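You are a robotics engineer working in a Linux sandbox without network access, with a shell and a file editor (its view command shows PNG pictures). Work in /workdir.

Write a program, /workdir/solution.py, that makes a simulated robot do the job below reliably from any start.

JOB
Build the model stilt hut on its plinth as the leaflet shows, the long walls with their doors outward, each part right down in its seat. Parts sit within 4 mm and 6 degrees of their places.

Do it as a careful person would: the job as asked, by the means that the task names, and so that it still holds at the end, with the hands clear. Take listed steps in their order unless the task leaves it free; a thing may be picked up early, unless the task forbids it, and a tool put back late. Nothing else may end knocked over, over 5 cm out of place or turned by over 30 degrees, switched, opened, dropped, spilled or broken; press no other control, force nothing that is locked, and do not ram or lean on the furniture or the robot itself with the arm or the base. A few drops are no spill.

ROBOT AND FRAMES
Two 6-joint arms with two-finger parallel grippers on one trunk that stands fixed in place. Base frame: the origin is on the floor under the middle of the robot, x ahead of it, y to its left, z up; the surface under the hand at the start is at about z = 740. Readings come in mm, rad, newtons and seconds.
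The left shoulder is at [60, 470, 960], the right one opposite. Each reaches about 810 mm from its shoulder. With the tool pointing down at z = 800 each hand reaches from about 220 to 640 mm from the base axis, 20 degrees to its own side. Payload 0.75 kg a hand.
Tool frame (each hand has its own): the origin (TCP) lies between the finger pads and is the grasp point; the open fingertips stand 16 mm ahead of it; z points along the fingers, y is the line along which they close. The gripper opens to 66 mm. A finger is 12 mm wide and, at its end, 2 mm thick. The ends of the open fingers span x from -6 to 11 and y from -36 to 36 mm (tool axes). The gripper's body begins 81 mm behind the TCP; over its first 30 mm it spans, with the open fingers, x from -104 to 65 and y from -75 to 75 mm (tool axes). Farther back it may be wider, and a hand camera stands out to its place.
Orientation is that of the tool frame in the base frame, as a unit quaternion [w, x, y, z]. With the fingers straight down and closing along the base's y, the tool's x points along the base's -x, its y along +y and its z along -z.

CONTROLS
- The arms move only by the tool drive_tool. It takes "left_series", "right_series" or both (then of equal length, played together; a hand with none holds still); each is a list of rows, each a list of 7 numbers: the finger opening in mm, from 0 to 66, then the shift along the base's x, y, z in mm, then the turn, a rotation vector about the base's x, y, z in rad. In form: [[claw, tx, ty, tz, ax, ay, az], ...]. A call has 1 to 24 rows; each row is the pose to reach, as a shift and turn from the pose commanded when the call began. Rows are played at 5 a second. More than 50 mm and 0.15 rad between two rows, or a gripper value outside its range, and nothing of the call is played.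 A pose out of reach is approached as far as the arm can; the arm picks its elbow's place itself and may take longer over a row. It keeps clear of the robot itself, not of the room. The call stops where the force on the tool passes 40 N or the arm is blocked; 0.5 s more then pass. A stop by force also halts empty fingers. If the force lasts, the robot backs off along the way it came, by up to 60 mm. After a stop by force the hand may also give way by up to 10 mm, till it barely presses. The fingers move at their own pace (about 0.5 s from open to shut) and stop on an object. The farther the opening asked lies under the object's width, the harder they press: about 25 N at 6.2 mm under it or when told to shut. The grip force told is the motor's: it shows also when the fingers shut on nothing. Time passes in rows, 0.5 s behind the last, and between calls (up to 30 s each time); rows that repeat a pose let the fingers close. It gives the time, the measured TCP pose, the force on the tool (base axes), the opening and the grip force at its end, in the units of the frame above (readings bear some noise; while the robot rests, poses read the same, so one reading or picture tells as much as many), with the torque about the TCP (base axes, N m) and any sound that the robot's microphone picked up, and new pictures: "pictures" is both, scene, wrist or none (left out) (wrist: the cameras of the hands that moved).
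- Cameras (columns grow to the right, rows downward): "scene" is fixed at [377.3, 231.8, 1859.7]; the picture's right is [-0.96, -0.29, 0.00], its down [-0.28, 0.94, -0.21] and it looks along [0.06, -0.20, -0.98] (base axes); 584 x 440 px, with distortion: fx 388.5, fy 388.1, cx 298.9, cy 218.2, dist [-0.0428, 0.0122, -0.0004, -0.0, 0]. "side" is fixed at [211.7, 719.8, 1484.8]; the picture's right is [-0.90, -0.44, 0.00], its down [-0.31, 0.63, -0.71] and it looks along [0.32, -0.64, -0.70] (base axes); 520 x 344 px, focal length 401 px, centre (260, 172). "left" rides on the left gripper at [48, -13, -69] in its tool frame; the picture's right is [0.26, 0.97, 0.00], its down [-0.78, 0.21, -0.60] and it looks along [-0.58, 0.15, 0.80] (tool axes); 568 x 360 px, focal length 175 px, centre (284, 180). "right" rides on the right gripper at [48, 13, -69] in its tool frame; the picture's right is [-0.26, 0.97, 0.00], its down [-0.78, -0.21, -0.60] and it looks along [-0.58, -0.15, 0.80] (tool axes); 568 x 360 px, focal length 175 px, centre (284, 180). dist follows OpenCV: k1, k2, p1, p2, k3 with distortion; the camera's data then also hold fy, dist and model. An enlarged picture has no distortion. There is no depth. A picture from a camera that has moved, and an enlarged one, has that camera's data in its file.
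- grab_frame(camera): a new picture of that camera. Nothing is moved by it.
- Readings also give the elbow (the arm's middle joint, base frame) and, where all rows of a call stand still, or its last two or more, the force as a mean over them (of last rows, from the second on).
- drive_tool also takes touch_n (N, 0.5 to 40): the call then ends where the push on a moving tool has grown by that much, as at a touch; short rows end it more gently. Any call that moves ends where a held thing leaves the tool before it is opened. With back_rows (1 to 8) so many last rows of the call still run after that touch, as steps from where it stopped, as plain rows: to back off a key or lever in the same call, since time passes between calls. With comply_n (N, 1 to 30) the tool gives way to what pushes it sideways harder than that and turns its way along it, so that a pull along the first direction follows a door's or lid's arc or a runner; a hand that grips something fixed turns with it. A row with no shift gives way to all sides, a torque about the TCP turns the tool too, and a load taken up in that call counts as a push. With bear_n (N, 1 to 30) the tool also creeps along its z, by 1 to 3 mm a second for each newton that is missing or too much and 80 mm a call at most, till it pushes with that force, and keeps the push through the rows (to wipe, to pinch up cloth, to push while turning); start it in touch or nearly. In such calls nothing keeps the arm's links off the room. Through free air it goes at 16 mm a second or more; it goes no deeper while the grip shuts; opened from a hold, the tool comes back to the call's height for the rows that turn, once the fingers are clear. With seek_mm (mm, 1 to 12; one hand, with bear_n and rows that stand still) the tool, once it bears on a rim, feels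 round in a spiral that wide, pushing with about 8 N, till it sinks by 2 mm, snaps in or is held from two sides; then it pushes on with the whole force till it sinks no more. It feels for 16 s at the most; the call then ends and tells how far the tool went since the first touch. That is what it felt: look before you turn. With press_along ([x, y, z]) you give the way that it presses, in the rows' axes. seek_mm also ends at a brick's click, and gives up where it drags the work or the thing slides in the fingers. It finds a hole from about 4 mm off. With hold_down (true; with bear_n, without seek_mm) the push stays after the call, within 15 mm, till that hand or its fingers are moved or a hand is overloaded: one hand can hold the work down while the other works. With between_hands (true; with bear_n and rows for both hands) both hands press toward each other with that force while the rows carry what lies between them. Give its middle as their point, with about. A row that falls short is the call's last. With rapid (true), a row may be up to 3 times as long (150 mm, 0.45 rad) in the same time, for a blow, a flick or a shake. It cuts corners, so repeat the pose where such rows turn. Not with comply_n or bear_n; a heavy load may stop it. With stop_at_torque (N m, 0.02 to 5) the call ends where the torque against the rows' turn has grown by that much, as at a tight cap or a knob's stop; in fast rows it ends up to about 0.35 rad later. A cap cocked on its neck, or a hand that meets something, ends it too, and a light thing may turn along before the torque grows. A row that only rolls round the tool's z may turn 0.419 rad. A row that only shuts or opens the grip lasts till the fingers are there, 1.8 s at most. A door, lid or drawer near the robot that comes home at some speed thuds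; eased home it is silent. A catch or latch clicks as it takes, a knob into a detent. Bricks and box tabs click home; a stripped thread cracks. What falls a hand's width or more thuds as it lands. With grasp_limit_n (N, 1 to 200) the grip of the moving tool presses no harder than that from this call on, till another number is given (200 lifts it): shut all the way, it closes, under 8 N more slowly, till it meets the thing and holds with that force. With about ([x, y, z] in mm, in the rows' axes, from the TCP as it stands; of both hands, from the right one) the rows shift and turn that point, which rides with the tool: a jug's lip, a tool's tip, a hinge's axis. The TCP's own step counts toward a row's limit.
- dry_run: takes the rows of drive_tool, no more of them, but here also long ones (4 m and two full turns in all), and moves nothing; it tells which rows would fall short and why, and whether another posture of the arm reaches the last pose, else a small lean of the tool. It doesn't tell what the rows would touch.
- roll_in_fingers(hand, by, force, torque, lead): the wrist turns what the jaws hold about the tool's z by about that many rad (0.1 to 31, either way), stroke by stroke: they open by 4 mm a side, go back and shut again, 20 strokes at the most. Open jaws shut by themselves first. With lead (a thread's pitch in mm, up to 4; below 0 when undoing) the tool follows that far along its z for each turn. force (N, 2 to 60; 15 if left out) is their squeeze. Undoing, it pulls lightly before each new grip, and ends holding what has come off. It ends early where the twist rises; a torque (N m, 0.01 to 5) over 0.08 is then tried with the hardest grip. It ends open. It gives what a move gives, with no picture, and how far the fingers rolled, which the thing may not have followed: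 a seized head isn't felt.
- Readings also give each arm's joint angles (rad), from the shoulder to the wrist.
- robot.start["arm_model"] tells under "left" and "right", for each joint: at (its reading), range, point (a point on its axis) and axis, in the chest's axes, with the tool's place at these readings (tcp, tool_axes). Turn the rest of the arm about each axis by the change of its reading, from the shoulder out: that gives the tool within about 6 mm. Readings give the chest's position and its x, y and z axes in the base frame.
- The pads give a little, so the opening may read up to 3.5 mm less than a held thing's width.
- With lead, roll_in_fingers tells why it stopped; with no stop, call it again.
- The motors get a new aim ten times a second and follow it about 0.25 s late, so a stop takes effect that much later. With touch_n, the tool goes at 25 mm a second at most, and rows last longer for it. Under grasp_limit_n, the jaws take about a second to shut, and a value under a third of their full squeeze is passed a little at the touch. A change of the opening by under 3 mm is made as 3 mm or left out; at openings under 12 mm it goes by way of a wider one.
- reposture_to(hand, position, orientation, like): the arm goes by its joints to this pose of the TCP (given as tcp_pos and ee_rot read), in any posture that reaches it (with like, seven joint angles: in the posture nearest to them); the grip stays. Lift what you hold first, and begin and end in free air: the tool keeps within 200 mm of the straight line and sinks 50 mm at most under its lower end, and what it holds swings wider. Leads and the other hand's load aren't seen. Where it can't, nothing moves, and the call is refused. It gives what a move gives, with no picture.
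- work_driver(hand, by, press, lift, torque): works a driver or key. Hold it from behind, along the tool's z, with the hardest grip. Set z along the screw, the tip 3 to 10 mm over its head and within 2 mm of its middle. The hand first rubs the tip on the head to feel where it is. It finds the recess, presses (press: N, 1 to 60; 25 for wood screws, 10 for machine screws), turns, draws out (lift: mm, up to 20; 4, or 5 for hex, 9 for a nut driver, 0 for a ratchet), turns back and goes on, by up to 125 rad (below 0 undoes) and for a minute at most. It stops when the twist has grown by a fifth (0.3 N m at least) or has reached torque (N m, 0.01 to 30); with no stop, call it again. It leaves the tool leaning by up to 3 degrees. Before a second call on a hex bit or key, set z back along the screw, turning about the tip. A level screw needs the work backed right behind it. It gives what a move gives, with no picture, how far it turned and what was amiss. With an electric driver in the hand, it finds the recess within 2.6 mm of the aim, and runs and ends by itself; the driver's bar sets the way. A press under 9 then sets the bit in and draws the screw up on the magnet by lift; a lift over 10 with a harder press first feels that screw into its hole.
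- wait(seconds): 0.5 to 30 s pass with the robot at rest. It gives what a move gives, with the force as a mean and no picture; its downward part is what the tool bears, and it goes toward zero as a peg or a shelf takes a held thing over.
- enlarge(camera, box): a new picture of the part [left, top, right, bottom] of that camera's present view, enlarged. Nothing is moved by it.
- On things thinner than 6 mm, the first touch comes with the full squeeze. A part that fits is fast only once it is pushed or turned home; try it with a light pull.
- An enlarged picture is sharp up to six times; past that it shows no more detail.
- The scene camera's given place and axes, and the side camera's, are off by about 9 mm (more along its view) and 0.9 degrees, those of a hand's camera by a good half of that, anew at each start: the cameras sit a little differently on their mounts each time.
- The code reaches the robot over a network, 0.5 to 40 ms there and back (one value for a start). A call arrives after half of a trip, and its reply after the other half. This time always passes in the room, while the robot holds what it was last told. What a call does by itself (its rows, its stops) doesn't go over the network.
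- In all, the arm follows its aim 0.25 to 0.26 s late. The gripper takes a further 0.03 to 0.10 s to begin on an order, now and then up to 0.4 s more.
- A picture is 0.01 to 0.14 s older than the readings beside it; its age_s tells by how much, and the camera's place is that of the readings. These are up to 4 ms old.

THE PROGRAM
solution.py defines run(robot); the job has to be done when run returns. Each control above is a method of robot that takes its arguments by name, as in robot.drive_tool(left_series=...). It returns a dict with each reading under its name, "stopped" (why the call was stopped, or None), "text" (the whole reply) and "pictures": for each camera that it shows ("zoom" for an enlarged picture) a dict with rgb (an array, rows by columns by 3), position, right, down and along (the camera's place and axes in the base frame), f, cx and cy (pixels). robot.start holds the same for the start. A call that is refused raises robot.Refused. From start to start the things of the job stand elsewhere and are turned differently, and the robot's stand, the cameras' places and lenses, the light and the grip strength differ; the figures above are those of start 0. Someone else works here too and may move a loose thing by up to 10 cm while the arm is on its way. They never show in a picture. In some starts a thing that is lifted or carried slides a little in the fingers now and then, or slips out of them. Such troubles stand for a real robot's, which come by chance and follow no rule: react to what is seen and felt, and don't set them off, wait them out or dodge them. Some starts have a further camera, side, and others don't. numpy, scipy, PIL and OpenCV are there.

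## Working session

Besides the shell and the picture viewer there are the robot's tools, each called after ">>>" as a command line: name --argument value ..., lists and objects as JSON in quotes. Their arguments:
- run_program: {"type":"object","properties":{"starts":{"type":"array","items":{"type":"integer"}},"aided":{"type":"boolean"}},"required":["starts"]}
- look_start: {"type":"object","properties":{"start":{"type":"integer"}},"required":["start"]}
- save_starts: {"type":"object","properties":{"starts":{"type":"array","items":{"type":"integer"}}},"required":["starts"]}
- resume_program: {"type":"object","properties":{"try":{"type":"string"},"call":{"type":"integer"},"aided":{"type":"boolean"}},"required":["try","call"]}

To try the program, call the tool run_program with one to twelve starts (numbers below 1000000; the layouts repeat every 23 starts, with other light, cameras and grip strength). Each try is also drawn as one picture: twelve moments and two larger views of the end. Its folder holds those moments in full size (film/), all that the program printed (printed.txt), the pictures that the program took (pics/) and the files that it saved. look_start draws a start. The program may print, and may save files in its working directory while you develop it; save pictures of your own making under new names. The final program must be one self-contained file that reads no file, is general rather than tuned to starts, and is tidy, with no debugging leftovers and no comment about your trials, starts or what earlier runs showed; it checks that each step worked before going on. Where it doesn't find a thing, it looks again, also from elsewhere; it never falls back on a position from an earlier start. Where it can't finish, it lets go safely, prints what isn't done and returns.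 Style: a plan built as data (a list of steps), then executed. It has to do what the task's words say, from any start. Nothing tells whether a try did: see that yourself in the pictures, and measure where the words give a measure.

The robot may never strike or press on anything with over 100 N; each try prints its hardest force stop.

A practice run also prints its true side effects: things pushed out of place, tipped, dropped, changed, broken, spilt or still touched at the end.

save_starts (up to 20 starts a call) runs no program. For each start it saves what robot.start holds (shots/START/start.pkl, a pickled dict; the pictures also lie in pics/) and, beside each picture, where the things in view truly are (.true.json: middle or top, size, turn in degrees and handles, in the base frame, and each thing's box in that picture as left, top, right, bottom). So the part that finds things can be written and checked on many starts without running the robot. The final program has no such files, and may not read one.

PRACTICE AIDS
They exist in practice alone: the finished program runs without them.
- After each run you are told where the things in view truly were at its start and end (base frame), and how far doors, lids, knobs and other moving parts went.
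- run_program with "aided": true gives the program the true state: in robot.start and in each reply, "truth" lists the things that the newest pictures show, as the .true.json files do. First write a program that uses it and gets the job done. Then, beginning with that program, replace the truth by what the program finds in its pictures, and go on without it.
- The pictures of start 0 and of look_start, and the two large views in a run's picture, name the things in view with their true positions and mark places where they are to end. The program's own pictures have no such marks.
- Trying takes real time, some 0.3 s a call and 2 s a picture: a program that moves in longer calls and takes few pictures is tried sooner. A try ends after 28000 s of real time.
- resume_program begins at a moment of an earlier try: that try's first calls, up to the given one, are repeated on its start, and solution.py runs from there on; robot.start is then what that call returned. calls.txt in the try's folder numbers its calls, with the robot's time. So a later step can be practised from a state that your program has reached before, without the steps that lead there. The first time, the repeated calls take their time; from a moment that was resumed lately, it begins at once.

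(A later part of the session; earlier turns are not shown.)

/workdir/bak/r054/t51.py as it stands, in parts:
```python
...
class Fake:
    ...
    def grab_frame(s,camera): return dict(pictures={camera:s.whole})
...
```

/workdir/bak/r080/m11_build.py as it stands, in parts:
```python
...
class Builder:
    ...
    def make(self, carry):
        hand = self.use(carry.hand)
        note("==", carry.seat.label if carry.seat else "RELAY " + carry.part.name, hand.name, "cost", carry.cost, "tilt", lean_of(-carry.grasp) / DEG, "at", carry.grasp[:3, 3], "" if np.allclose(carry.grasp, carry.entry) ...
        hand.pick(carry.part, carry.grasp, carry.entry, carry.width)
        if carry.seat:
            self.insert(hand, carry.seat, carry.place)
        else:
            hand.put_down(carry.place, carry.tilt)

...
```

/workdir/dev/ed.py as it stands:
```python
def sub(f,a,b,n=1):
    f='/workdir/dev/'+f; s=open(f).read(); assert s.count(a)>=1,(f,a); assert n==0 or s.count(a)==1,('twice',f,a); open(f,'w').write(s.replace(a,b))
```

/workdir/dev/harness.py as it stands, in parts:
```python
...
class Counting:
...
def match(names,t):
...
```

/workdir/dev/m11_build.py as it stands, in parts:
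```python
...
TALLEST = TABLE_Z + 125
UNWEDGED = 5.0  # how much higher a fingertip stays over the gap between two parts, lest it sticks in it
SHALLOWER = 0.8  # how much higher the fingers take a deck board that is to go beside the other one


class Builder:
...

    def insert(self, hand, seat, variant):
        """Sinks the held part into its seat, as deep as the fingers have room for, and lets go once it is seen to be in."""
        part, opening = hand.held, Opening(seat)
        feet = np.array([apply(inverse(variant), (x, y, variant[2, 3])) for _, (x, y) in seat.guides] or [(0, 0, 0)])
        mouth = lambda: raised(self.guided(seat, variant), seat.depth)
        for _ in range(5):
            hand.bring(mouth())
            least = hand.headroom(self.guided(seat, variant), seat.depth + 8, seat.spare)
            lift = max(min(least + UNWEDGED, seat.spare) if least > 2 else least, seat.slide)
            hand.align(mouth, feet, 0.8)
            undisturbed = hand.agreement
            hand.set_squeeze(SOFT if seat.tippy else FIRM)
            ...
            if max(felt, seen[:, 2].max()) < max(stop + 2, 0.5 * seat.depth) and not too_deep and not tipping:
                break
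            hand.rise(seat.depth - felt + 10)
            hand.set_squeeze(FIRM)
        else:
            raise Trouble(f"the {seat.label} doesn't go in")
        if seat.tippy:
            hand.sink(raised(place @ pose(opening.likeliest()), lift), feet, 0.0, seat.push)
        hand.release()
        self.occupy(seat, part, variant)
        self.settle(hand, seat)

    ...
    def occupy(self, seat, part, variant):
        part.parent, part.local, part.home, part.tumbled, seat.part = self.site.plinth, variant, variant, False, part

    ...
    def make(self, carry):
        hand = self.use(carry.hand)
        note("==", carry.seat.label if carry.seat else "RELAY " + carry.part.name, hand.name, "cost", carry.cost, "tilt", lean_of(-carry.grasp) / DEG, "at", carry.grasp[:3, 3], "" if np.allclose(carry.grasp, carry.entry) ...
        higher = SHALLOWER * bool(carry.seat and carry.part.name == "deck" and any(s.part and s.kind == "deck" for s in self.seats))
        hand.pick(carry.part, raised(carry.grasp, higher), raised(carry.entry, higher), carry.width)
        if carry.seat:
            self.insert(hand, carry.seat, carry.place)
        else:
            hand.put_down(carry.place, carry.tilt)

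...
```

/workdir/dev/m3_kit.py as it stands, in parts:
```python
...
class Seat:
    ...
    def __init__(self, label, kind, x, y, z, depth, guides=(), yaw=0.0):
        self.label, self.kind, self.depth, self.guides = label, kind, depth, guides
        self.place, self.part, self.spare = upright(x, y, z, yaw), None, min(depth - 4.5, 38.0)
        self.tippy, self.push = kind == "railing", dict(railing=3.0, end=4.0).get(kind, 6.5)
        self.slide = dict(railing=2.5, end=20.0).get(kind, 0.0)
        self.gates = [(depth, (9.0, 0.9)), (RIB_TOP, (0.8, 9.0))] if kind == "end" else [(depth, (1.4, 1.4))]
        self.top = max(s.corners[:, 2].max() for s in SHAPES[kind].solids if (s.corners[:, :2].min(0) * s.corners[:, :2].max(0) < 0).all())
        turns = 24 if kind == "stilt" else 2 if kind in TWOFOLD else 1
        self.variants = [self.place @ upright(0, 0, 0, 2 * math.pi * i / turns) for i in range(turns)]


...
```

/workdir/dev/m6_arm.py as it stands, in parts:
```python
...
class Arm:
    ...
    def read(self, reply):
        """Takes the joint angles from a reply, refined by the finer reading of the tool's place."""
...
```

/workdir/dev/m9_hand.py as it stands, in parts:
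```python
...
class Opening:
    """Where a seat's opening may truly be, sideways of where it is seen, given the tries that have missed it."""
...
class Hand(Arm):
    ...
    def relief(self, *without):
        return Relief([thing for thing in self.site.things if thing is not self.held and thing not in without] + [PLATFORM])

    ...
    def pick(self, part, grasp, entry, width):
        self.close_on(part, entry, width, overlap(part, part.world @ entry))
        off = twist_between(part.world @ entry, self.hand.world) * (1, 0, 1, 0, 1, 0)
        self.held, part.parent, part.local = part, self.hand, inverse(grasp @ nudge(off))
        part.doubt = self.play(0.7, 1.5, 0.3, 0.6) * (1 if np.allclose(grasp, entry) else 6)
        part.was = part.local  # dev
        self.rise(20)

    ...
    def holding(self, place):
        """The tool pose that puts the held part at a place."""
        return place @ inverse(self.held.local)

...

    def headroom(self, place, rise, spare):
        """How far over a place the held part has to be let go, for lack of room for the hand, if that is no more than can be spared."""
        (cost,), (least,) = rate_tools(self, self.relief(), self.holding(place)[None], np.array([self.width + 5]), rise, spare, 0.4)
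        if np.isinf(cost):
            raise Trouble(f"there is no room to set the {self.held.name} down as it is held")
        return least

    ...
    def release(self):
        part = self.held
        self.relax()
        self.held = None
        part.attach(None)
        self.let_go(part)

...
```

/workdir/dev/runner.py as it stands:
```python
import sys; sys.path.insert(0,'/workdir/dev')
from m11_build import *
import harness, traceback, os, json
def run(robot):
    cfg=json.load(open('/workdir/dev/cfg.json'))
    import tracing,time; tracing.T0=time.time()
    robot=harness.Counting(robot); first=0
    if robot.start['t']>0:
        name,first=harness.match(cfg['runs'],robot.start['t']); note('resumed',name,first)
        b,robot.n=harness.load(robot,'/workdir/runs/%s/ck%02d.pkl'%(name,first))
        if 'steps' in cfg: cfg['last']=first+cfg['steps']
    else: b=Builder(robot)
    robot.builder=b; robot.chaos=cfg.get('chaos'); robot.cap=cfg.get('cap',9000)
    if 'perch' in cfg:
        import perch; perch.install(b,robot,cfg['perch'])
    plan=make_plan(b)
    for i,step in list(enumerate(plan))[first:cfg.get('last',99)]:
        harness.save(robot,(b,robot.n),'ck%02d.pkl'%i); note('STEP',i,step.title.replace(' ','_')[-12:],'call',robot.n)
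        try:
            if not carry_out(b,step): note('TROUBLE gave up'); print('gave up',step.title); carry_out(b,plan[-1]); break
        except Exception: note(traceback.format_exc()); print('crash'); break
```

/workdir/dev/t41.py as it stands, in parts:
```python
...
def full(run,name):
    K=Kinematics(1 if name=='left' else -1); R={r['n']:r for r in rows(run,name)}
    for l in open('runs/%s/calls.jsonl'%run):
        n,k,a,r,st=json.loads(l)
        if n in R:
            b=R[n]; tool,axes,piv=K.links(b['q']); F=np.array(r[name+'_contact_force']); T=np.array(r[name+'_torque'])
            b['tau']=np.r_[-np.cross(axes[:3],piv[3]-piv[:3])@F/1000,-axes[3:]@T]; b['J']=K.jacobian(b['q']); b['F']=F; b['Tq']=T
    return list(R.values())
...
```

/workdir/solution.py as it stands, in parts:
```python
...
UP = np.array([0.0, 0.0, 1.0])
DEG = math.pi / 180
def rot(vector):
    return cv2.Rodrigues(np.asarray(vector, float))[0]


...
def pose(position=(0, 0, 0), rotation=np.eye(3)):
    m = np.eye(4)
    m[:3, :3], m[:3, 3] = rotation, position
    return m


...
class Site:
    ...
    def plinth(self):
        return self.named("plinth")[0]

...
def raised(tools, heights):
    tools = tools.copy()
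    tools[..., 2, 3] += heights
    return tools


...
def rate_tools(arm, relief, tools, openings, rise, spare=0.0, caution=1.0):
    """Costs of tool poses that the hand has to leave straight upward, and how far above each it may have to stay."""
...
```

```bash
cd /workdir; cat dev/m8_plan.py; cat dev/m10_choose.py
```

```text
from m7_site import *
# ---------------------------------------------------------------- room for the hand

FINGER_RINGS = [(16, -2.6, 7.3, 0.2, 1.75), (-24, -16.1, 16.5, 0.2, 19.5), (-52, -27, 27, 0.2, 29), (-78, -25, 25, 0.2, 39)]
REACH = 597.0
SPARE_ANGLE = np.array([0.07, 0.04, 0.07, 0.07, 0.07, 0.07])


def skin(x0, x1, y0, y1, z0, z1, pitch):
    """Points all over a box."""
    lines = [np.linspace(a, b, math.ceil(abs(b - a) / pitch) + 1) for a, b in ((x0, x1), (y0, y1), (z0, z1))]
    points = np.stack(np.meshgrid(*lines), -1).reshape(-1, 3)
    on_face = ((points == (x0, y0, z0)) | (points == (x1, y1, z1)))[:, :2 + (z0 != z1)]
    return points[on_face.any(1)]


def finger_points():
    rings, heights = np.array(FINGER_RINGS[::-1]), (16, 13, 9, 5, 0, -5, -11, -17, -24, -31, -38, -45, -52, -60, -69, -78)
    one = np.vstack([skin(*(np.interp(z, rings[:, 0], column) for column in rings.T[1:]), z, z, 6 - z / 12) for z in heights])
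    return np.vstack([one, one * (1, -1, 1)])


def palm_points(side):
    boxes = [(-32, 28, -79, 79, -108, -78), (28, 64, -13 * side - 13, -13 * side + 13, -97, -70),
             (-112, -58, -27, 27, -139, -99), (-58, 22, -34, 34, -139, -108), (-34, 34, -38, 38, -235, -139)]
    return np.vstack([skin(*b, 16 if b[5] > -139 else 25) for b in boxes])


FINGER_POINTS, PALM_POINTS = finger_points(), {side: palm_points(side) for side in BOTH}


def placed_fingers(tools, openings):
    apart = np.sign(FINGER_POINTS[:, 1:2]) * (np.reshape(openings, (-1, 1)) / 2 * tools[:, :3, 1])[:, None]
    return placed(tools, FINGER_POINTS) + apart


def forearms(arm, tools):
    """Points along the forearm for each tool pose."""
    wrist, lift = tools[:, :3, 3] - HAND_LENGTH * tools[:, :3, 2], arm.truth.joints(tools)[:, 1:2]
    outward, (a, _, b) = unit((wrist - arm.shoulder[:3, 3]) * (1, 1, 0)), UPPER_ARM
    elbow = arm.shoulder[:3, 3] + outward * (a * np.cos(lift) + b * np.sin(lift)) + UP * (b * np.cos(lift) - a * np.sin(lift))
    return np.linspace(wrist, elbow, 10, axis=1)


def hand_lift(relief, arm, tools, openings, margin):
    """By how much a hand has to rise from each pose to keep a margin from everything."""
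    return np.max([relief.lift(placed_fingers(tools, openings), margin, 1.0), relief.lift(forearms(arm, tools), 44, 45),
                   relief.lift(placed(tools, PALM_POINTS[arm.side]), 8 if margin < 4 else 12, 2 + margin)], axis=0)


def strain(arm, tools, caution=1.0):
    """The cost of tool poses to an arm: infinite out of reach, high near the ends of the joints' ranges."""
    q = arm.truth.joints(tools) + arm.truth.zero
    room = np.minimum(q - LOWEST, HIGHEST - q)
    room[..., 4] = np.minimum(room[..., 4], q[..., 4] - 0.15)
    wrist = tools[..., :2, 3] - HAND_LENGTH * tools[..., :2, 2] - arm.shoulder[:2, 3]
    cost = 1.5 * np.exp(-np.maximum(room, 0) / 0.17).sum(-1) + 0.5 * (np.arccos(np.clip(-tools[..., 2, 2], -1, 1)) / (45 * DEG)) ** 2
    return np.where((room > caution * SPARE_ANGLE).all(-1) & (np.linalg.norm(wrist, axis=-1) > 170), cost, np.inf)


def raised(tools, heights):
    tools = tools.copy()
    tools[..., 2, 3] += heights
    return tools


def lifted(arm, tool, height):
    """A tool pose raised, and drawn toward the shoulder as far as it takes to keep it in reach."""
    tool = raised(tool, height)
    wrist = tool[:3, 3] - HAND_LENGTH * tool[:3, 2] - arm.truth.shoulder[:3, 3]
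    excess = norm(wrist[:2]) - math.sqrt(REACH ** 2 - wrist[2] ** 2)
    return shifted(tool, -max(excess, 0) * unit(wrist * (1, 1, 0)))


def rate_tools(arm, relief, tools, openings, rise, spare=0.0, caution=1.0):
    """Costs of tool poses that the hand has to leave straight upward, and how far above each it may have to stay."""
    keys = np.round(np.c_[tools.reshape(-1, 16), openings] + 0.00123, 2)
    first, back = np.unique(keys, axis=0, return_index=True, return_inverse=True)[1:]
    tools, openings, back = tools[first], np.minimum(openings[first], WIDEST), back.ravel()
    cost, lift = np.maximum(strain(arm, tools, caution), strain(arm, raised(tools, rise), caution)), np.zeros(len(tools))
    rows = np.flatnonzero(np.isfinite(cost))
    extra = np.full(len(tools), np.inf)
    for margin, penalty in ((0, 4.0), (1, 2.5), (2, 1.2), (4, 0.4), (7, 0.0))[2 * (caution == 1):]:
        needed = np.maximum(hand_lift(relief, arm, tools[rows], openings[rows], margin), 0)
        rows, needed = rows[needed <= spare], needed[needed <= spare]
        price = penalty + 0.5 * (needed > 0) + 1.5 * needed / max(spare, 1)
        better = price < extra[rows]
        extra[rows[better]], lift[rows[better]] = price[better], needed[better]
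    return (cost + extra)[back], lift[back]


# ---------------------------------------------------------------- grasps

TILTS = np.array([0, 12, 23, 32, 40, 46, 51, 57]) * DEG
PAD = np.array([(2.35 + x - 0.06 * (16 - z), 0, z) for z in np.arange(-5, 16, 2.0) for x in np.arange(-11, 12, 2.0)
                if abs(x) < 5 + 0.28 * (16 - z)])
TIP, PAD_MIDDLE, DRAWN_BACK = np.array([2.35, 0, 16]), np.array([1.5, 0, 7]), pose((0, 0, -45))


def grip(axis, x, y, z, yaw=0.0, at=(0, 0)):
    """A box of a part whose two faces across this axis take the finger pads."""
    low, high = np.array([(-r, r) if np.isscalar(r) else r for r in (x, y, z)], float).T
    return upright(*at, 0, yaw) @ pose((low + high) / 2), (high - low) / 2, axis


GRIPS = dict(
    plinth=[grip(1, 4.5, 4, (PLINTH_TOP, PLINTH_TOP + 7), i * 30 * DEG, at) for i in range(6) for at in BOAT_PEGS + STAIR_PEGS],
    stilt=[grip(1, 5.6, 6.95, (22, 66), i * 15 * DEG) for i in range(12)],
    flag=[grip(1, 5.6, 6.9, (22, 60), i * 15 * DEG) for i in range(12)],
    beam=[grip(0, 8.95, 45, (0, BEAM_TOP))] + [grip(2, 8.95, y, (0, BEAM_TOP)) for y in (22, (34, 56.6), (-56.6, -34))],
    deck=[grip(1, 60, 28.15, (0, DECK_TOP))],
    wall=[grip(1, 29, 7.05, (0, WALL_TOP))] + [grip(2, x, 7.05, (0, WALL_TOP)) for x in (22, (34, 53.9), (-53.9, -34))]
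    + [grip(1, x, (-7.05, 10.55), (0, 46)) for x in ((42, 53.9), (-53.9, -42))],
    end=[grip(axis, 6.95, 20.65, (0, 49)) for axis in range(3)],
    railing=[grip(0, 5.85, 45, (24.1, 31.8)), grip(2, 5.85, 45, (0, 31.8)), grip(0, 8, 45, (0, 7.6))],
    roof=[grip(1, 27.6, 6.8, (33.9, 44.4)), grip(0, 27.85, 14, (0, 29)), grip(2, 27.6, 6.8, (0, 44.4))],
    boat=[grip(1, 20, 13, (0, 14.1)), grip(0, 13.8, 7.8, (14.1, 23.2)), grip(2, 13.8, 7.8, (0, 23.2))],
    stairs=[grip(0, 15, (-13, 30.2), (0, 29.6)), grip(0, 15, (4.5, 30.2), (20, 49.3))]
    + [grip(1, 15, (-30.2 + 8.66 * i, 30.2), (9.87 * i + 2.5, 9.87 * (i + 1))) for i in range(2, 7)])


def poses_of(positions, rotations):
    poses = np.tile(np.eye(4), (len(positions), 1, 1))
    poses[:, :3, :3], poses[:, :3, 3] = rotations, positions
    return poses


def on_faces(kind, rest, centre, half, axis):
    """Tool poses with the pads on two faces of a resting part, with their widths and costs."""
    level = unit(np.cross(centre[:3, axis], UP))
    down = np.cross(centre[:3, axis], level)
    length, height = abs(np.array([level, down]) @ centre[:3, :3]) @ half
    bites = sorted({min(bite, 2 * height - 1.2) for bite in (9, 15, 24, 38)})
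    steps = (-3, 0, 3) if length < 4 else np.linspace(-1, 1, 2 * int(length // 11) + 1) * (length - 7) * (length >= 11)
    for tilt, way in itertools.product(np.union1d(-TILTS, TILTS), BOTH):
        closing = way * centre[:3, axis]
        ahead = math.sin(tilt) * level + math.cos(tilt) * down
        rotation = np.array([np.cross(closing, ahead), closing, ahead]).T
        lowest = rotation @ TIP @ down + 5 * abs(rotation[:, 0] @ down)
        tools = poses_of([centre[:3, 3] + (step - rotation @ (2, 0, 8) @ level) * level + (bite - height - lowest) * down
                          for step in steps for bite in bites], rotation)
        pads = placed(tools, PAD)
        on = (abs(placed(inverse(centre), pads)) <= half + 1e-6).all(-1)
        area = 4.0 * on.sum(1)
        touch = (pads * on[..., None]).sum(1) / (on.sum(1)[:, None] + 1e-9)
        lever = np.linalg.norm(touch - apply(rest, SHAPES[kind].centre), axis=1)
        cost = 70 / (area + 1) + (lever / 36) ** 2
        yield tools[area > 30], np.full(len(tools), 2 * half[axis])[area > 30], cost[area > 30]


def clear_of_itself(kind, place, tools, openings):
    """Whether the hand can come down on a part at a place and leave it upward, for tool poses in the part's frame."""
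    part, tools = Body(kind, SHAPES[kind], place), place @ tools
    relief = Relief([part], np.rint(part.middle[:2] - 120), (240, 240))
    return (relief.lift(placed_fingers(tools, openings), 0, 0.5) < 0) & (relief.lift(placed(tools, PALM_POINTS[1]), 8, 4) < 0)


def under_pennant(place, tools, openings):
    """Whether the fingers pass under the pennant of a flagpole at a place, and are free to rise once they are drawn back."""
    pennant = SHAPES["flag"].solids[-1]
    apart = (placed_fingers(tools, openings) @ pennant.normals.T - pennant.offsets).max(-1).min(-1)
    return (apart > 6) & clear_of_itself("flag", place, tools @ DRAWN_BACK, openings)


class Grasps:
    """Ways to hold a part: tool poses in its frame, widths, costs and the tool poses in which the fingers close."""

    def __init__(self, kind, tools, widths, costs, entries=None):
        self.kind, self.tools, self.widths, self.costs = kind, tools, widths, costs
        self.entries = tools if entries is None else entries

    @classmethod
    def of(cls, kind, rests, slant=0.2):
        """The grasps from above on a part in any of these resting poses, on faces that slant no more than so much."""
        found = [(inverse(rest) @ tools, widths, costs) for rest in rests for centre, half, axis in GRIPS[kind]
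                 if abs((rest @ centre)[2, axis]) < slant for tools, widths, costs in on_faces(kind, rest, rest @ centre, half, axis)]
        return cls(kind, *(np.concatenate(column) for column in zip((np.zeros((0, 4, 4)), [], []), *found)))

    def __len__(self):
        return len(self.tools)

    def some(self, rows):
        return Grasps(self.kind, self.tools[rows], self.widths[rows], self.costs[rows], self.entries[rows])

    def priced(self, extra):
        return Grasps(self.kind, self.tools, self.widths, self.costs + extra, self.entries).some(np.isfinite(extra))

    def joined(self, others):
        columns = zip(*((g.tools, g.widths, g.costs, g.entries) for g in [self, *others]))
        return Grasps(self.kind, *map(np.concatenate, columns))

    def varied(self):
        """The cheapest grasp of each orientation."""
        order = np.argsort(self.costs)
        firsts = np.unique(np.round(self.tools[order, :3, :3] + 0.00123, 2), axis=0, return_index=True)[1]
        return self.some(order[np.sort(firsts)[:60]])

    def suited(self, rest, slant=0.2, back_out=False):
        """Those that can take the part or put it down in this resting pose, leaving it upward or, if they may, backward."""
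        heights = (rest @ self.tools)[:, 2]
        level = self.some((abs(heights[:, 1]) < slant) & (heights[:, 2] < -math.cos(62 * DEG)))
        clear = clear_of_itself(self.kind, rest, level.tools, level.widths + 2.4 + 24 * abs((rest @ level.tools)[:, 2, 1]))
        return level.some(clear | (back_out and under_pennant(rest, level.tools, level.widths + 17)))

    def askew(self, place, lean, twist):
        """The narrow ones, begun with the hand leaning across the part or twisted; the closing fingers draw it into line."""
        narrow = self.some(self.widths < (20 if twist else 30))
        tools = place @ narrow.tools
        turned = np.array([rot_z(twist) @ rot(lean * unit(np.cross(r[:, 1], UP))) @ r for r in tools[:, :3, :3]]).reshape(-1, 3, 3)
        entries = inverse(place) @ poses_of(tools[:, :3, 3] + (tools[:, :3, :3] - turned) @ PAD_MIDDLE, turned)
        askew = Grasps(self.kind, narrow.tools, narrow.widths, narrow.costs + 1 + 5 * abs(lean) + 5 * abs(twist), entries)
        return askew.some(clear_of_itself(self.kind, place, entries, narrow.widths + 9 + 18 * abs(twist)))


POINTINGS = np.array([rot_z(heading * DEG) @ rot_y(math.pi - tilt * DEG) @ rot_z(roll * DEG) for tilt in (0, 15, 28, 40)
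                      for heading in range(0, 360, 20 if tilt else 360) for roll in range(0, 360, 30)])


def pointing_at(point):
    """Tool poses of many orientations with the shut fingertips at a point."""
    return poses_of(point - POINTINGS @ TIP, POINTINGS)
from m9_hand import *
# ---------------------------------------------------------------- choosing how to carry a part

Carry = collections.namedtuple("Carry", "cost hand part grasp entry width place seat tilt", defaults=[None] * 7 + [np.eye(4)])
NO_CARRY = Carry(np.inf)
RELAY_COST, AWKWARD = 3.0, 8.0


def cheapest(carries):
    return min([NO_CARRY, *carries], key=lambda carry: carry.cost)


def carry_by(cost, hand, part, grasps, row, place, seat=None):
    return Carry(cost, hand, part, grasps.tools[row], grasps.entries[row], grasps.widths[row], place, seat)


@functools.cache
def upright_grasps(kind):
    return Grasps.of(kind, [STANDING]).suited(STANDING)


def grasps_between(kind, first, second):
    """The grasps that take a part as it lies at a first pose and put it down as at a second."""
    if max(lean_of(first), lean_of(second)) < 8 * DEG:
        return upright_grasps(kind)
    return Grasps.of(kind, [first, second], 0.5).suited(first, 0.5).suited(second, 0.2, kind == "flag" and second is STANDING)


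def turn_about(angle, pivot, axis):
    return pose(pivot, rot(angle * axis)) @ pose(-pivot)


def teeterings(kind, first):
    """Tilts about an edge of its base from which a part sinks back onto it, each with the grasps that get it there from a first pose."""
    shape = SHAPES[kind]
    for outward in np.array(SIDES + ENDS, float):
        pivot, axis = outward * (shape.corners[shape.corners[:, 2] < 0.1] @ outward).max(), np.cross(UP, outward)
        for angle in math.atan2((pivot - shape.centre) @ outward, shape.centre[2]) - np.array([10, 22, 38]) * DEG:
            tilt = turn_about(angle, pivot, axis)
            grasps = grasps_between(kind, first, STANDING @ tilt)
            for sunk in (turn_about(share * angle, pivot, axis) for share in (0.8, 0.6, 0.4)):
                grasps = grasps.some(clear_of_itself(kind, STANDING @ sunk, inverse(sunk) @ tilt @ grasps.tools, grasps.widths + 9))
            if angle > 15 * DEG and len(grasps):
                yield tilt, grasps


@functools.cache
def stopovers(kind):
    """The resting poses from which a part can be stood upright, with the carries that takes and the grasps for the first."""
    found, waiting = [(STANDING, 0, upright_grasps(kind))], dict(enumerate(RESTS[kind][1:]))
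    for goal, carries, _ in found:
        for i, rest in list(waiting.items()):
            grasps = grasps_between(kind, rest, goal)
            if len(grasps):
                found.append((waiting.pop(i), carries + 1, grasps.varied()))
    for rest in waiting.values():
< truncated lines 278-378 >
...p.array([costs.min(1), np.full(len(places), self.hands.index(hand)), costs.argmin(1)])[:, better]
        return best

    def relay(self, part, places, relief, takes, later, gives):
        """The best carry that puts a part down where, in a later relief, a hand can take it with one of the grasps that it gives on with."""
        rough = self.best_at(places, None, takes)[0] + self.best_at(places, None, gives)[0] + self.brink(part, places)
        places = places[np.argsort(rough)[:min(150, np.isfinite(rough).sum())]]
        first, second = self.best_at(places, relief, takes), self.best_at(places, later, gives)
        costs = first[0] + second[0] + self.brink(part, places)
        if not np.isfinite(costs).any():
            return NO_CARRY
        i = costs.argmin()
        hand = self.hands[int(first[1, i])]
        return carry_by(costs[i], hand, part, takes[hand], int(first[2, i]), places[i])

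    def relays(self, part, relief, finals, askew, limit=np.inf, avoid=()):
        """The best carry under a limit of cost that begins to stand a part where a hand can take it with a final grasp."""
        best, last = NO_CARRY, min(grasps.costs.min() for grasps in finals.values())
        for rest, carries, onward in stopovers(part.name)[:1 if lean_of(part.world) < 8 * DEG else None]:
            gives, later = ({hand: onward for hand in self.hands}, last + 2 * RELAY_COST * carries) if carries else (finals, 0)
            takes = {hand: grasps.varied() for hand, grasps in self.takes(part, rest, relief, askew).items()}
            least = sum(min((grasps.costs.min() for grasps in side.values()), default=np.inf) for side in (takes, gives))
            if least + later + RELAY_COST < min(limit, best.cost):
                carry = self.relay(part, self.free_places(part, rest, avoid), relief, takes, relief, gives)
                best = cheapest([best, carry._replace(cost=carry.cost + later + RELAY_COST)])
        for tilt, grasps in teeterings(part.name, part.world) if lean_of(part.world) > 100 * DEG else ():
            takes = {hand: grasps.varied() for hand, grasps in self.takes(part, None, relief, False, grasps).items()}
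            if takes:
                carry = self.relay(part, self.free_places(part, STANDING, avoid) @ tilt, relief, takes, relief, takes)
                best = cheapest([best, carry._replace(cost=carry.cost + last + 3 * RELAY_COST + 5 * lean_of(tilt), tilt=tilt)])
        return best

    def toward(self, seat, parts):
        """The best next carry toward filling a seat with one of these parts."""
        best, reliefs = NO_CARRY, {part: self.hands[0].relief(part) for part in parts}
        for askew in (False, True):
            for part, relief in reliefs.items():
                for hand, grasps in self.takes(part, STANDING, relief, askew).items():
                    costs, variants, _ = self.seatings(hand, relief, seat, grasps.tools, grasps.widths)
                    row = (costs + grasps.costs).argmin()
                    best = cheapest([best, carry_by(costs[row] + grasps.costs[row], hand, part, grasps, row, seat.variants[variants[row]], seat)])
            for part, relief in reliefs.items() if best.cost > RELAY_COST + 1 else ():
                finals = self.finals(seat, relief)
                if finals:
                    best = cheapest([best, self.relays(part, relief, finals, askew, best.cost)])
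            if best.cost < AWKWARD:
                break
        return best

    def aside(self, part, avoid=()):
        """The best carry that takes a part off where it is."""
        finals = {hand: upright_grasps(part.name).varied() for hand in self.hands}
        avoid = [*avoid, Body(part.name, part.shape, part.world)]
        return self.relays(part, self.hands[0].relief(part), finals, True, avoid=avoid)

    def awkward_seats(self, seats):
        """Plays the building through on the map: the seats that would be hard to fill, with the parts and things there by then."""
        site, things, found = self.site, self.site.things, []
        site.things = list(things)
        for seat in seats:
            parts = [part for part in site.named(seat.kind) if part in things]
            carry = self.toward(seat, parts)
            if parts and carry.cost > AWKWARD:
                found.append((seat, parts, list(site.things), carry.cost))
            site.things = [thing for thing in site.things if thing is not (carry.part or next(iter(parts), None))]
            site.things.append(Body(seat.kind, SHAPES[seat.kind], seat.place, site.plinth))
        site.things = things
        return found

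    def ready(self, seat, part, things):
        """The best carry that lays a part ready for a time when these things stand there, and the best one by way of the plinth."""
        relief, later = self.hands[0].relief(part), Relief([thing for thing in things if thing is not part] + [PLATFORM])
        takes = {hand: grasps.varied() for hand, grasps in self.takes(part, STANDING, relief, True).items()}
        finals = self.finals(seat, later)
        onward = {hand: upright_grasps(part.name).varied() for hand in finals if hand not in takes}
        return (self.relay(part, self.free_places(part, STANDING), relief, takes, later, finals),
                self.relay(part, self.free_places(part, STANDING, on_plinth=True), relief, takes, relief, onward))

    def refuge(self, hand):
        """The best free place for what a hand holds; it is put down on an edge only if it can't be laid flat."""
        part, relief, options = hand.held, hand.relief(), []
        for tilt in np.array([0, 12, -12, 25, -25, 45, -45]) * DEG:
            for rest in RESTS[part.name]:
                tilted = rest @ pose(0 * UP, rot(tilt * part.local[1, :3]))
                places = self.free_places(part, raised(tilted, TABLE_Z - apply(tilted, part.shape.corners)[:, 2].min()))[:400]
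                costs = rate_tools(hand, relief, places @ inverse(part.local), np.full(len(places), hand.width + 9), 45, 10.0)[0]
                costs += 3 * (rest is not STANDING) + self.brink(part, places) + np.linalg.norm(places[:, :2, 3] - part.middle[:2], axis=1) / 200
                options += [(costs.min(), places[costs.argmin()])] if np.isfinite(costs).any() else []
            if options:
                return min(options, key=lambda option: option[0])[1]
        raise Trouble(f"there is no place to put the {part.name} down")

    def pointings(self, point, backs, opening, rise):
        """Hands and tool poses, the best first, that have the fingertips at a point, or so far back from it."""
        tools = np.concatenate([pointing_at(point) @ pose((0, 0, -back)) for back in backs])
        relief, away = self.hands[0].relief(), np.repeat(backs, len(POINTINGS)) / 60
        costs = [rate_tools(hand, relief, tools, np.full(len(tools), opening), rise)[0] + away for hand in self.hands]
        costs = np.ravel(costs) + (0.5 + self.whim) * self.random.random(2 * len(tools))
        return [(self.hands[i // len(tools)], tools[i % len(tools)]) for i in np.argsort(costs)[:min(16, np.isfinite(costs).sum())]]

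    def strokes(self, part, reliefs, start, shift, extra):
        """For each hand, its best stroke of the fingertips along a line; reliefs are those with and without the part that is pushed."""
        tools, openings = pointing_at(start), np.full(len(POINTINGS), 10.0)
        for hand in self.hands:
            costs = rate_tools(hand, reliefs[0], tools, openings, 45)[0]
            for share in (0.5, 1.0) if np.isfinite(costs).any() else ():
                costs += rate_tools(hand, reliefs[1], pose(share * shift) @ tools, openings, 45)[0]
            yield Carry(costs.min() + extra, hand, part, inverse(part.world) @ tools[costs.argmin()], None, 10.0, shift)

    def righting(self, part):
        """The best stroke of the fingertips that pushes the top of a leaning part till it all but stands."""
        reliefs, way = (self.hands[0].relief(), self.hands[0].relief(part)), -unit(part.world[:3, 2] * (1, 1, 0))
        shift = (part.shape.high[2] * math.sin(lean_of(part.world) - 5 * DEG) + 7) * way
        hinge = part.shape.high * unit(np.cross(way @ part.world[:3, :3], UP))
        tops = apply(part.world, np.outer((-0.93, -0.8, 0, 0.8, 0.93), hinge) + (part.shape.high[2] - 10) * UP)
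        return cheapest(stroke for top in tops for stroke in self.strokes(part, reliefs, top - 20 * way, shift, 0.0))

    def stroke(self, part):
        """The best stroke of the fingertips that pushes a part along to where it is easier to take."""
        with_it, without, strokes = self.hands[0].relief(), self.hands[0].relief(part), []
        points, centre = apply(part.world, part.shape.start), apply(part.world, part.shape.centre)

        def plight(shift):
            crowded = np.mean([(without.heights(points + shift, margin) > TABLE_Z).mean() for margin in (0, 12, 28)])
            return 10 * crowded + norm((centre + shift - HANDOVER.middle)[:2]) / 50 + 2 * self.brink(part, shifted(part.world, shift)[None])[0]

        for heading, length in itertools.product(range(0, 360, 20), (35, 70)):
            along, aside, _ = ((points - centre) @ rot_z(heading * DEG)).T
            way, met = rot_z(heading * DEG)[:, 0], abs(aside) < 10
            start, shift = centre + (along[met].min(initial=0) - 14) * way, (length + 14) * way
            start[2] = without.heights(np.linspace(start, start + shift, 30), 7).max() + 5
            blocked = without.lift(points + np.linspace(8 * way, length * way, 8)[:, None], 0, 0).max() > 3
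            if blocked or start[2] > points[met, 2].max(initial=0) - 4 or plight(length * way) > plight(0 * way):
                continue
            strokes += self.strokes(part, (with_it, without), start, shift, plight(length * way) + self.whim * self.random.random())
        return cheapest(strokes)

    # ---- the plinth's place

    def detours(self, kind):
        """What each hand pays for having parts of a kind passed to it."""
        parts = [part for part in self.site.named(kind) if part.parent is not self.site.plinth]
        takers = {hand for part in parts for hand in self.takes(part, STANDING, self.hands[0].relief(part), False)}
        return {hand: (hand not in takers) * (RELAY_COST - 1 + SHAPES[kind].radius / 40) for hand in self.hands}

    def reach_cost(self, place, detours):
        """How awkward some seats are to fill with the plinth at a place, the worst ones counting most."""
        costs = [min((np.maximum(strain(hand, place @ tools), strain(hand, raised(place @ tools, seat.depth + 12))) + costs).min() + detour
                     for hand, detour in detours[seat.label].items()) for seat, tools, costs in seating_tools() if seat.label in detours]
        return float(np.linalg.norm(np.minimum(costs, 20), 3))

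    def handles(self):
        """For each hand, the grasps by which it can drag the plinth at its pegs."""
        plinth, grasps = self.site.plinth, upright_grasps("plinth")
        heights, relief = placed(grasps.tools, PAD_MIDDLE[None])[:, 0, 2] - PLINTH_TOP, self.hands[0].relief(plinth)
        grasps = grasps.priced(heights / 15 + 2 * self.whim * self.random.random(len(grasps)))
        return {hand: grasps.priced(rate_tools(hand, relief, plinth.world @ grasps.tools, grasps.widths + 9, 30)[0]) for hand in self.hands}

    def haul_by(self, handles, point, shift):
        """The best of the handles at a point of the plinth for dragging it by a shift."""
        plinth, hauls = self.site.plinth, []
        for hand, grasps in handles.items():
            there = np.linalg.norm((placed(grasps.tools, PAD_MIDDLE[None])[:, 0] - point)[:, :2], axis=1) < 12
            tools = pose(shift) @ plinth.world @ grasps.tools
            grasps = grasps.priced(np.where(there, np.maximum(strain(hand, tools), strain(hand, raised(tools, 30))), np.inf))
            if len(grasps):
                hauls.append(carry_by(grasps.costs.min(), hand, plinth, grasps, grasps.costs.argmin(), (point, shift)))
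        return cheapest(hauls)

    def swept(self, point, shift):
        """Where the plinth passes, with some room round it, as a point of it is dragged by a shift."""
        return [Body("room", SWEPT, dragged(self.site.plinth.world, point, share * shift)) for share in (0.5, 1.0)]

    def nearer(self, origin, seats):
        """The haul that best brings some seats within easy reach, if one is worth making and can be made good again."""
        plinth, site, by_kind = self.site.plinth, self.site, {kind: self.detours(kind) for kind in {seat.kind for seat in seats}}
        detours = {seat.label: by_kind[seat.kind] for seat in seats}
        best, handles = NO_CARRY._replace(cost=self.reach_cost(plinth.world, detours) - 0.6), self.handles()
        self.was = best.cost  # dev
        for length, peg, heading in itertools.product((21, 42, 64, 85, 105), BOAT_PEGS + STAIR_PEGS, range(120, 241, 10)):
            point, shift = np.r_[peg, PLINTH_TOP], rot_z(heading * DEG) @ (length, 0, 0)
            place, room = dragged(plinth.world, point, shift), self.swept(point, shift)[-1]
            cost = 4.0 * (not in_place(origin, place, 0.9)) + abs(gap_between(origin, place)[5])
            cost += 0.6 * sum(common_area(room, thing) > 0 for thing in site.named(*KIT))
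            if (cost + 4 < best.cost and not any(common_area(room, thing) for thing in site.named("rack", "leaflet"))
                    and apply(inverse(site.table.world), room.corners)[:, 0].min() > SHAPES["table"].low[0] - 10):
                haul = self.haul_by(handles, point, shift)
                cost += 0.15 * haul.cost + self.reach_cost(place, detours)
                if cost < best.cost and abs(gap_between(origin, place)[5]) < 20 * DEG:
                    best = haul._replace(cost=cost)
        return best if best.hand else NO_CARRY

    def homeward(self, origin):
        """The push on a side of the plinth that best takes it back toward where it stood."""
        plinth, pushes = self.site.plinth, []
        relief, back = self.hands[0].relief(plinth), gap_between(plinth.world, origin)[:3]
        for hand, outward in itertools.product(self.hands, np.array(SIDES + ENDS, float)):
            way, tools = plinth.world[:3, :3] @ -outward, pushing_tools(outward)
            length = back @ way - 20
            for thing in self.site.named("rack", "leaflet"):
                while length > 5 and common_area(thing, Body("room", SWEPT, shifted(plinth.world, length * way))):
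                    length -= 4
            costs = rate_tools(hand, relief, plinth.world @ tools, np.full(len(tools), WIDEST), 45)[0]
            costs += strain(hand, pose(length * way) @ plinth.world @ tools) + norm(back - length * way) / 2
            costs += 2 * self.whim * self.random.random(len(tools))
            if length > 5:
                pushes.append(Carry(costs.min(), hand, plinth, tools[costs.argmin()], None, None, length * way))
        return cheapest(pushes)
```

```bash
cd /workdir; cat > dev/t67.py <<'E'
import glob,re,sys
import numpy as np
for f in sorted(glob.glob('runs/08[0-3]*/log.txt')+glob.glob('runs/075*/log.txt')):
    L=open(f).read().split('\n'); cur=None; seq=[]
    for l in L:
        if l.startswith('== '): cur=l; seq=[]
        if cur and 'deck board' in cur and 'inspect' not in cur:
            if l.startswith('  in hand'): 
                if seq and seq[-1]!='|' and not any(s.startswith('P') for s in seq): seq=[]
            m=re.match(r'  lower (\S+) \[\s*(\S+)\s+(\S+)\s+(\S+)\s*\]',l)
            if m: seq.append('%.1f>%.1f'%(float(m[1])+12.5,float(m[4].strip(']'))+12.5))
            if l.startswith('  hover'): 
                if not any(s.startswith('P') for s in seq): seq=[]
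            if l.startswith('  peck'): seq.append('P')
            m=re.match(r'  rests (\S+) seen (.*) least (\S+) lift (\S+)',l)
            if m:
                if float(m[3])>2: print(f.split('/')[1][-3:],' '.join(seq),'| felt',m[1],'seen',[x[2] for x in eval(m[2])],'least',m[3])
                seq=[]
E
python3 dev/t67.py; sed -n '/def creep/,/def /p' dev/m6_arm.py; sed -n '/class Slack/,/^class Arm/p' dev/m6_arm.py
```

```text
184 14.8>17.1 12.5>12.0 P | felt 11.99 seen [11.7, 12.0] least 7.24
185 14.0>17.4 12.5>8.2 P | felt 8.38 seen [7.7, 8.8] least 7.98
185 15.4>14.5 12.5>13.6 11.0>12.0 P | felt 12.08 seen [11.6, 12.3] least 7.71
186 14.9>13.6 12.5>10.9 P | felt 11.12 seen [11.4, 10.5] least 8.3
187 14.5>17.4 12.5>12.9 P | felt 13.1 seen [13.3, 12.5] least 8.46
188 14.2>15.8 12.5>12.8 P | felt 12.87 seen [12.9, 12.1] least 7.29
190 15.7>16.4 12.7>9.0 P | felt 9.14 seen [9.5, 8.7] least 8.2
190 13.9>13.2 12.4>13.2 P | felt 13.14 seen [12.8, 12.9] least 8.19
192 15.3>17.1 12.5>13.2 11.0>13.1 P | felt 13.05 seen [13.5, 13.3] least 8.4
196 12.8>13.7 11.3>12.8 P | felt 12.7 seen [14.2, 14.8] least 8.12
196 15.2>14.9 12.5>11.7 P | felt 12.08 seen [11.8, 10.6] least 8.9
197 17.1>11.2 P | felt 11.73 seen [12.0, 10.8] least 8.84
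203 14.1>14.6 12.5>14.0 11.0>12.5 P | felt 11.82 seen [12.8, 11.5] least 8.76
205 16.2>17.1 13.2>14.8 11.7>14.8 10.2>13.7 8.7>12.8 P | felt 12.82 seen [12.5, 12.3] least 7.18
206 16.6>15.6 12.5>11.0 P | felt 10.46 seen [11.5, 10.4] least 7.54
210 13.9>16.9 12.4>16.3 10.9>10.1 P | felt 10.36 seen [10.6, 9.4] least 8.66
212 14.7>17.3 12.5>14.2 11.0>11.5 P | felt 11.61 seen [11.6, 11.0] least 8.6
214 14.0>15.7 12.5>12.7 P | felt 12.69 seen [12.2, 13.0] least 8.82
216 13.9>17.2 12.4>13.3 10.9>9.4 P | felt 9.61 seen [9.6, 8.9] least 7.53
217 20.3>22.1 17.3>19.5 14.3>15.7 12.5>13.7 11.0>8.7 P | felt 8.84 seen [8.8, 8.1] least 7.19
218 13.6>14.2 12.1>14.3 10.6>6.2 P | felt 6.4 seen [6.8, 5.7] least 8.52
218 13.8>14.8 12.3>14.9 10.8>14.6 9.3>10.9 P | felt 11.04 seen [11.2, 10.8] least 8.69
218 13.6>17.6 12.1>13.7 10.6>12.8 P | felt 12.74 seen [12.0, 12.7] least 8.7
221 13.9>15.3 12.4>13.7 10.9>8.5 P | felt 8.77 seen [8.7, 7.8] least 7.75
222 14.9>15.5 12.5>12.5 P | felt 12.38 seen [11.8, 12.3] least 8.69
223 13.7>11.0 P | felt 11.06 seen [10.2, 12.4] least 8.17
224 16.3>17.0 13.3>10.8 P | felt 10.79 seen [10.1, 11.1] least 7.71
225 16.3>16.8 13.3>15.6 11.8>14.2 10.3>14.3 8.8>8.7 P | felt 8.73 seen [8.2, 9.2] least 8.96
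225 15.9>17.4 12.9>14.6 11.4>11.6 P | felt 11.59 seen [11.5, 11.8] least 9.05
227 14.8>15.1 12.5>13.2 P 17.2>19.0 14.2>16.6 12.5>14.3 11.0>13.4 9.5>10.4 | felt 3.36 seen [2.5, 4.2] least 2.02
230 14.2>13.2 12.5>13.1 P | felt 13.12 seen [13.4, 12.5] least 6.4
231 14.3>16.6 12.5>16.8 11.0>15.8 9.5>15.5 8.0>13.8 P | felt 13.48 seen [14.9, 12.8] least 8.02
231 13.1>13.9 11.6>12.6 P | felt 12.34 seen [13.4, 12.1] least 7.97
232 14.2>14.5 12.5>12.2 P | felt 12.47 seen [12.7, 11.9] least 8.15
234 15.6>18.0 12.6>11.7 P | felt 11.71 seen [12.1, 11.1] least 5.74
236 12.5>12.7 P | felt 12.4 seen [11.6, 13.0] least 8.05
238 14.1>16.9 12.5>11.3 P | felt 11.41 seen [10.8, 11.8] least 6.92
241 14.6>15.8 12.5>10.3 P | felt 10.07 seen [9.8, 10.3] least 7.43
242 14.7>12.5 P | felt 12.3 seen [11.9, 12.4] least 6.28
243 14.0>14.3 12.5>12.0 P | felt 11.94 seen [11.7, 12.6] least 5.9
249 13.2>12.6 P 12.5>15.0 11.0>13.4 | felt 10.91 seen [11.3, 10.4] least 5.44
251 15.0>13.4 12.5>10.2 P 12.4>12.6 | felt 9.55 seen [9.4, 8.5] least 4.15
256 13.9>10.6 P | felt 10.9 seen [11.2, 10.3] least 7.58
258 15.5>17.3 12.5>15.7 11.0>12.7 P | felt 12.75 seen [12.7, 12.0] least 5.89
260 13.9>16.6 12.4>14.1 10.9>12.4 P | felt 12.38 seen [12.3, 12.8] least 8.14
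262 13.9>14.3 12.4>14.1 10.9>9.9 P | felt 10.1 seen [10.3, 9.4] least 7.7
263 12.5>12.6 P | felt 12.58 seen [12.9, 12.6] least 8.02
267 13.3>14.8 11.8>14.6 10.3>11.6 P | felt 11.12 seen [9.9, 15.8] least 7.08
267 12.5>10.3 P | felt 10.46 seen [11.0, 10.2] least 6.78
268 15.0>15.0 12.5>12.9 P | felt 12.99 seen [12.6, 12.9] least 7.83
269 16.3>15.3 12.5>14.9 11.0>13.1 P | felt 13.16 seen [12.6, 13.6] least 6.14
270 13.5>11.7 P 12.3>12.0 | felt 9.92 seen [9.9, 9.8] least 5.42
271 15.5>16.2 12.5>13.0 P | felt 12.96 seen [12.6, 12.8] least 7.15
273 14.9>15.6 12.5>13.9 11.0>14.0 9.5>10.6 P | felt 10.57 seen [10.7, 11.4] least 7.97
275 16.2>17.6 13.2>14.1 11.7>12.9 P | felt 12.65 seen [13.5, 12.2] least 8.2
    def creep(self, goal, point, care, learn=True):
        """One short step toward a pose, by only those joints whose jerk costs less than it gains; care weighs the misses."""
        now, slope = self.hand.world, self.kinematics.jacobian(self.q + self.truth.zero)
        slope[:3] += np.cross(slope[3:].T, now[:3, :3] @ point).T
        miss = np.r_[apply(goal, point) - apply(now, point), gap_between(now, goal)[3:]] * care
        slope, present, options = slope * care[:, None], self.commanded - self.q, []
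        for used in itertools.product((0, 1), repeat=6):
            step = np.linalg.lstsq(slope * used, miss, rcond=None)[0] * used
            crossing = self.slack.leads(self.q, np.sign(step), present) - present
            jerks = used * (np.square(self.slack.JERK) + np.square(0.08 * crossing))
            options.append((np.square(miss - slope @ step).sum() + np.square(slope).sum(0) @ jerks, step))
        step = min(options, key=lambda option: option[0])[1]
        return self.follow([self.q + step], learn) if step.any() else None

    def repost(self, q):
class Slack:
    """How far each joint's command has to lead it, either way, before it moves.

    Sag and friction grow with a joint's load; the rest is learnt on the way, as six middles and six half widths."""

    SAG, FRICTION = np.array([0, -23.5, -20, -70, -50, 0]) / 1e6, np.array([0, 13.5, 11, 0, 0, 0]) / 1e6
    JERK = np.array([0.0018, 0.0013, 0.0018, 0.0016, 0.0014, 0.0018])

    def __init__(self, kinematics):
        self.kinematics = kinematics
        self.state = np.r_[np.zeros(6), 0.0025, 0.002, 0.001, 0.002, 0.0025, 0.002]
        self.covariance = np.diag([0.006 ** 2] * 6 + [0.0015 ** 2] * 6)

    def band(self, q):
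        loads = self.kinematics.loads(q)
        return self.state[:6] + self.SAG * loads, np.maximum(self.state[6:] + self.FRICTION * abs(loads), 0.001)

    def leads(self, q, ways, present):
        """The leads that move joints these ways; the others keep their present ones, short of moving."""
        middle, half = self.band(q)
        return np.where(ways, middle + ways * half, np.clip(present, middle - 0.85 * half, middle + 0.85 * half))

    def loosen(self, q, change):
        """Grows the doubt with a change of the commands, as the pose that the motors aim at wanders."""
        jacobian = self.kinematics.jacobian(q)
        aim, turn = np.linalg.inv(jacobian), norm(change[:5])
        wander = np.repeat([min(0.045 * norm(jacobian[:3] @ change), 2.0), 1e-4 * min(norm(jacobian[3:] @ change), 0.3)], 3)
        self.covariance[:6, :6] += aim * wander @ aim.T
        self.covariance += np.diag([0.0008 ** 2 + (0.002 * turn) ** 2] * 6 + [0.00002 ** 2 + (0.0002 * turn) ** 2] * 6)

    def learn(self, q, ways, lag, moved):
        """Takes in by how much the joints lagged behind their commands at the end of a move."""
        went = abs(moved) > 0.002
        ways = np.where(went, np.sign(moved), ways)
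        for j in sorted(np.flatnonzero(ways), key=lambda j: not went[j]):
            row, miss = np.eye(12)[j] + ways[j] * np.eye(12)[6 + j], (lag - self.leads(q, ways, lag))[j]
            if went[j] or miss * ways[j] > 0:
                gain = self.covariance @ row / (row @ self.covariance @ row + self.JERK[j] ** 2)
                self.state += gain * miss
                self.covariance -= went[j] * np.outer(gain, row @ self.covariance)


class Arm:
```

```bash
cd /workdir; cat > /tmp/e.py <<'E'
import sys; sys.path.insert(0,'dev')
from ed import sub
sub('m11_build.py','''UNWEDGED = 5.0  # how much higher a fingertip stays over the gap between two parts, lest it sticks in it
SHALLOWER = 0.8  # how much higher the fingers take a deck board that is to go beside the other one
''','''UNWEDGED = 7.5  # how much higher a fingertip stays over the gap between two parts, lest it sticks in it
''')
sub('m11_build.py','''        higher = SHALLOWER * bool(carry.seat and carry.part.name == "deck" and any(s.part and s.kind == "deck" for s in self.seats))
        hand.pick(carry.part, raised(carry.grasp, higher), raised(carry.entry, higher), carry.width)
''','''        hand.pick(carry.part, carry.grasp, carry.entry, carry.width)
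''')
sub('m11_build.py','''    def insert(self, hand, seat, variant):
        """Sinks the held part into its seat, as deep as the fingers have room for, and lets go once it is seen to be in."""
        part, opening = hand.held, Opening(seat)
''','''    def canted(self, hand, seat, variant):
        """A variant of a seat, canted as far as its pegs allow if that keeps a fingertip farther off the part beside it."""
        options = variant @ np.array([pose(0 * UP, rot((way * seat.cant, 0, 0))) for way in (0, -1, 1)])
        costs, lifts = hand.room_at(hand.holding(self.site.plinth.world @ options), seat.depth + 8, seat.spare)
        return options[np.where(np.isfinite(costs), lifts - (1, 0, 0), np.inf).argmin()]

    def insert(self, hand, seat, home):
        """Sinks the held part into its seat, as deep as the fingers have room for, and lets go once it is seen to be in."""
        part, opening, variant = hand.held, Opening(seat), self.canted(hand, seat, home)
''')
sub('m11_build.py','''        hand.release()
        self.occupy(seat, part, variant)
''','''        hand.release()
        self.occupy(seat, part, home)
''')
sub('m9_hand.py','''    def headroom(self, place, rise, spare):
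        """How far over a place the held part has to be let go, for lack of room for the hand, if that is no more than can be spared."""
        (cost,), (least,) = rate_tools(self, self.relief(), self.holding(place)[None], np.array([self.width + 5]), rise, spare, 0.4)
''','''    def room_at(self, tools, rise, spare):
        """Costs of tool poses for letting the held part go, and how far above each the hand has to stay."""
        return rate_tools(self, self.relief(), tools, np.full(len(tools), self.width + 5), rise, spare, 0.4)

    def headroom(self, place, rise, spare):
        """How far over a place the held part has to be let go, for lack of room for the hand, if that is no more than can be spared."""
        (cost,), (least,) = self.room_at(self.holding(place)[None], rise, spare)
''')
sub('m3_kit.py','''        self.slide = dict(railing=2.5, end=20.0).get(kind, 0.0)
''','''        self.slide, self.cant = dict(railing=2.5, end=20.0).get(kind, 0.0), 5.5 * DEG * (kind == "deck")
''')
E
python3 /tmp/e.py; python3 - <<'E'
s=open('/workdir/dev/runner.py').read()
s=s.replace("    robot=harness.Counting(robot); first=0\n","""    if robot.start['t']>0 and cfg.get('probe'):
        r=robot.start; print({k:v for k,v in r.items() if k.startswith(cfg['probe']+'_') or k=='t'}); print(r['text'][-300:] if 'sound' in r['text'] or 'thud' in r['text'] else '')
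        t=robot.grab_frame(camera=cfg['probe']); t=robot.grab_frame(camera='scene')['truth']; t=t['things'] if isinstance(t,dict) else t
        for th in t:
            if th['centre'][2]>775 or 'wall' in th['name']: print(th['name'],th['centre'],th.get('tilt'))
        return
    robot=harness.Counting(robot); first=0
""")
open('/workdir/dev/runner.py','w').write(s)
E
grep -n "Seat\b" dev/harness.py; cp dev/runner.py solution.py; echo '{"cap":6000,"probe":"left"}' > dev/cfg.json
```

```text
(no output)
```

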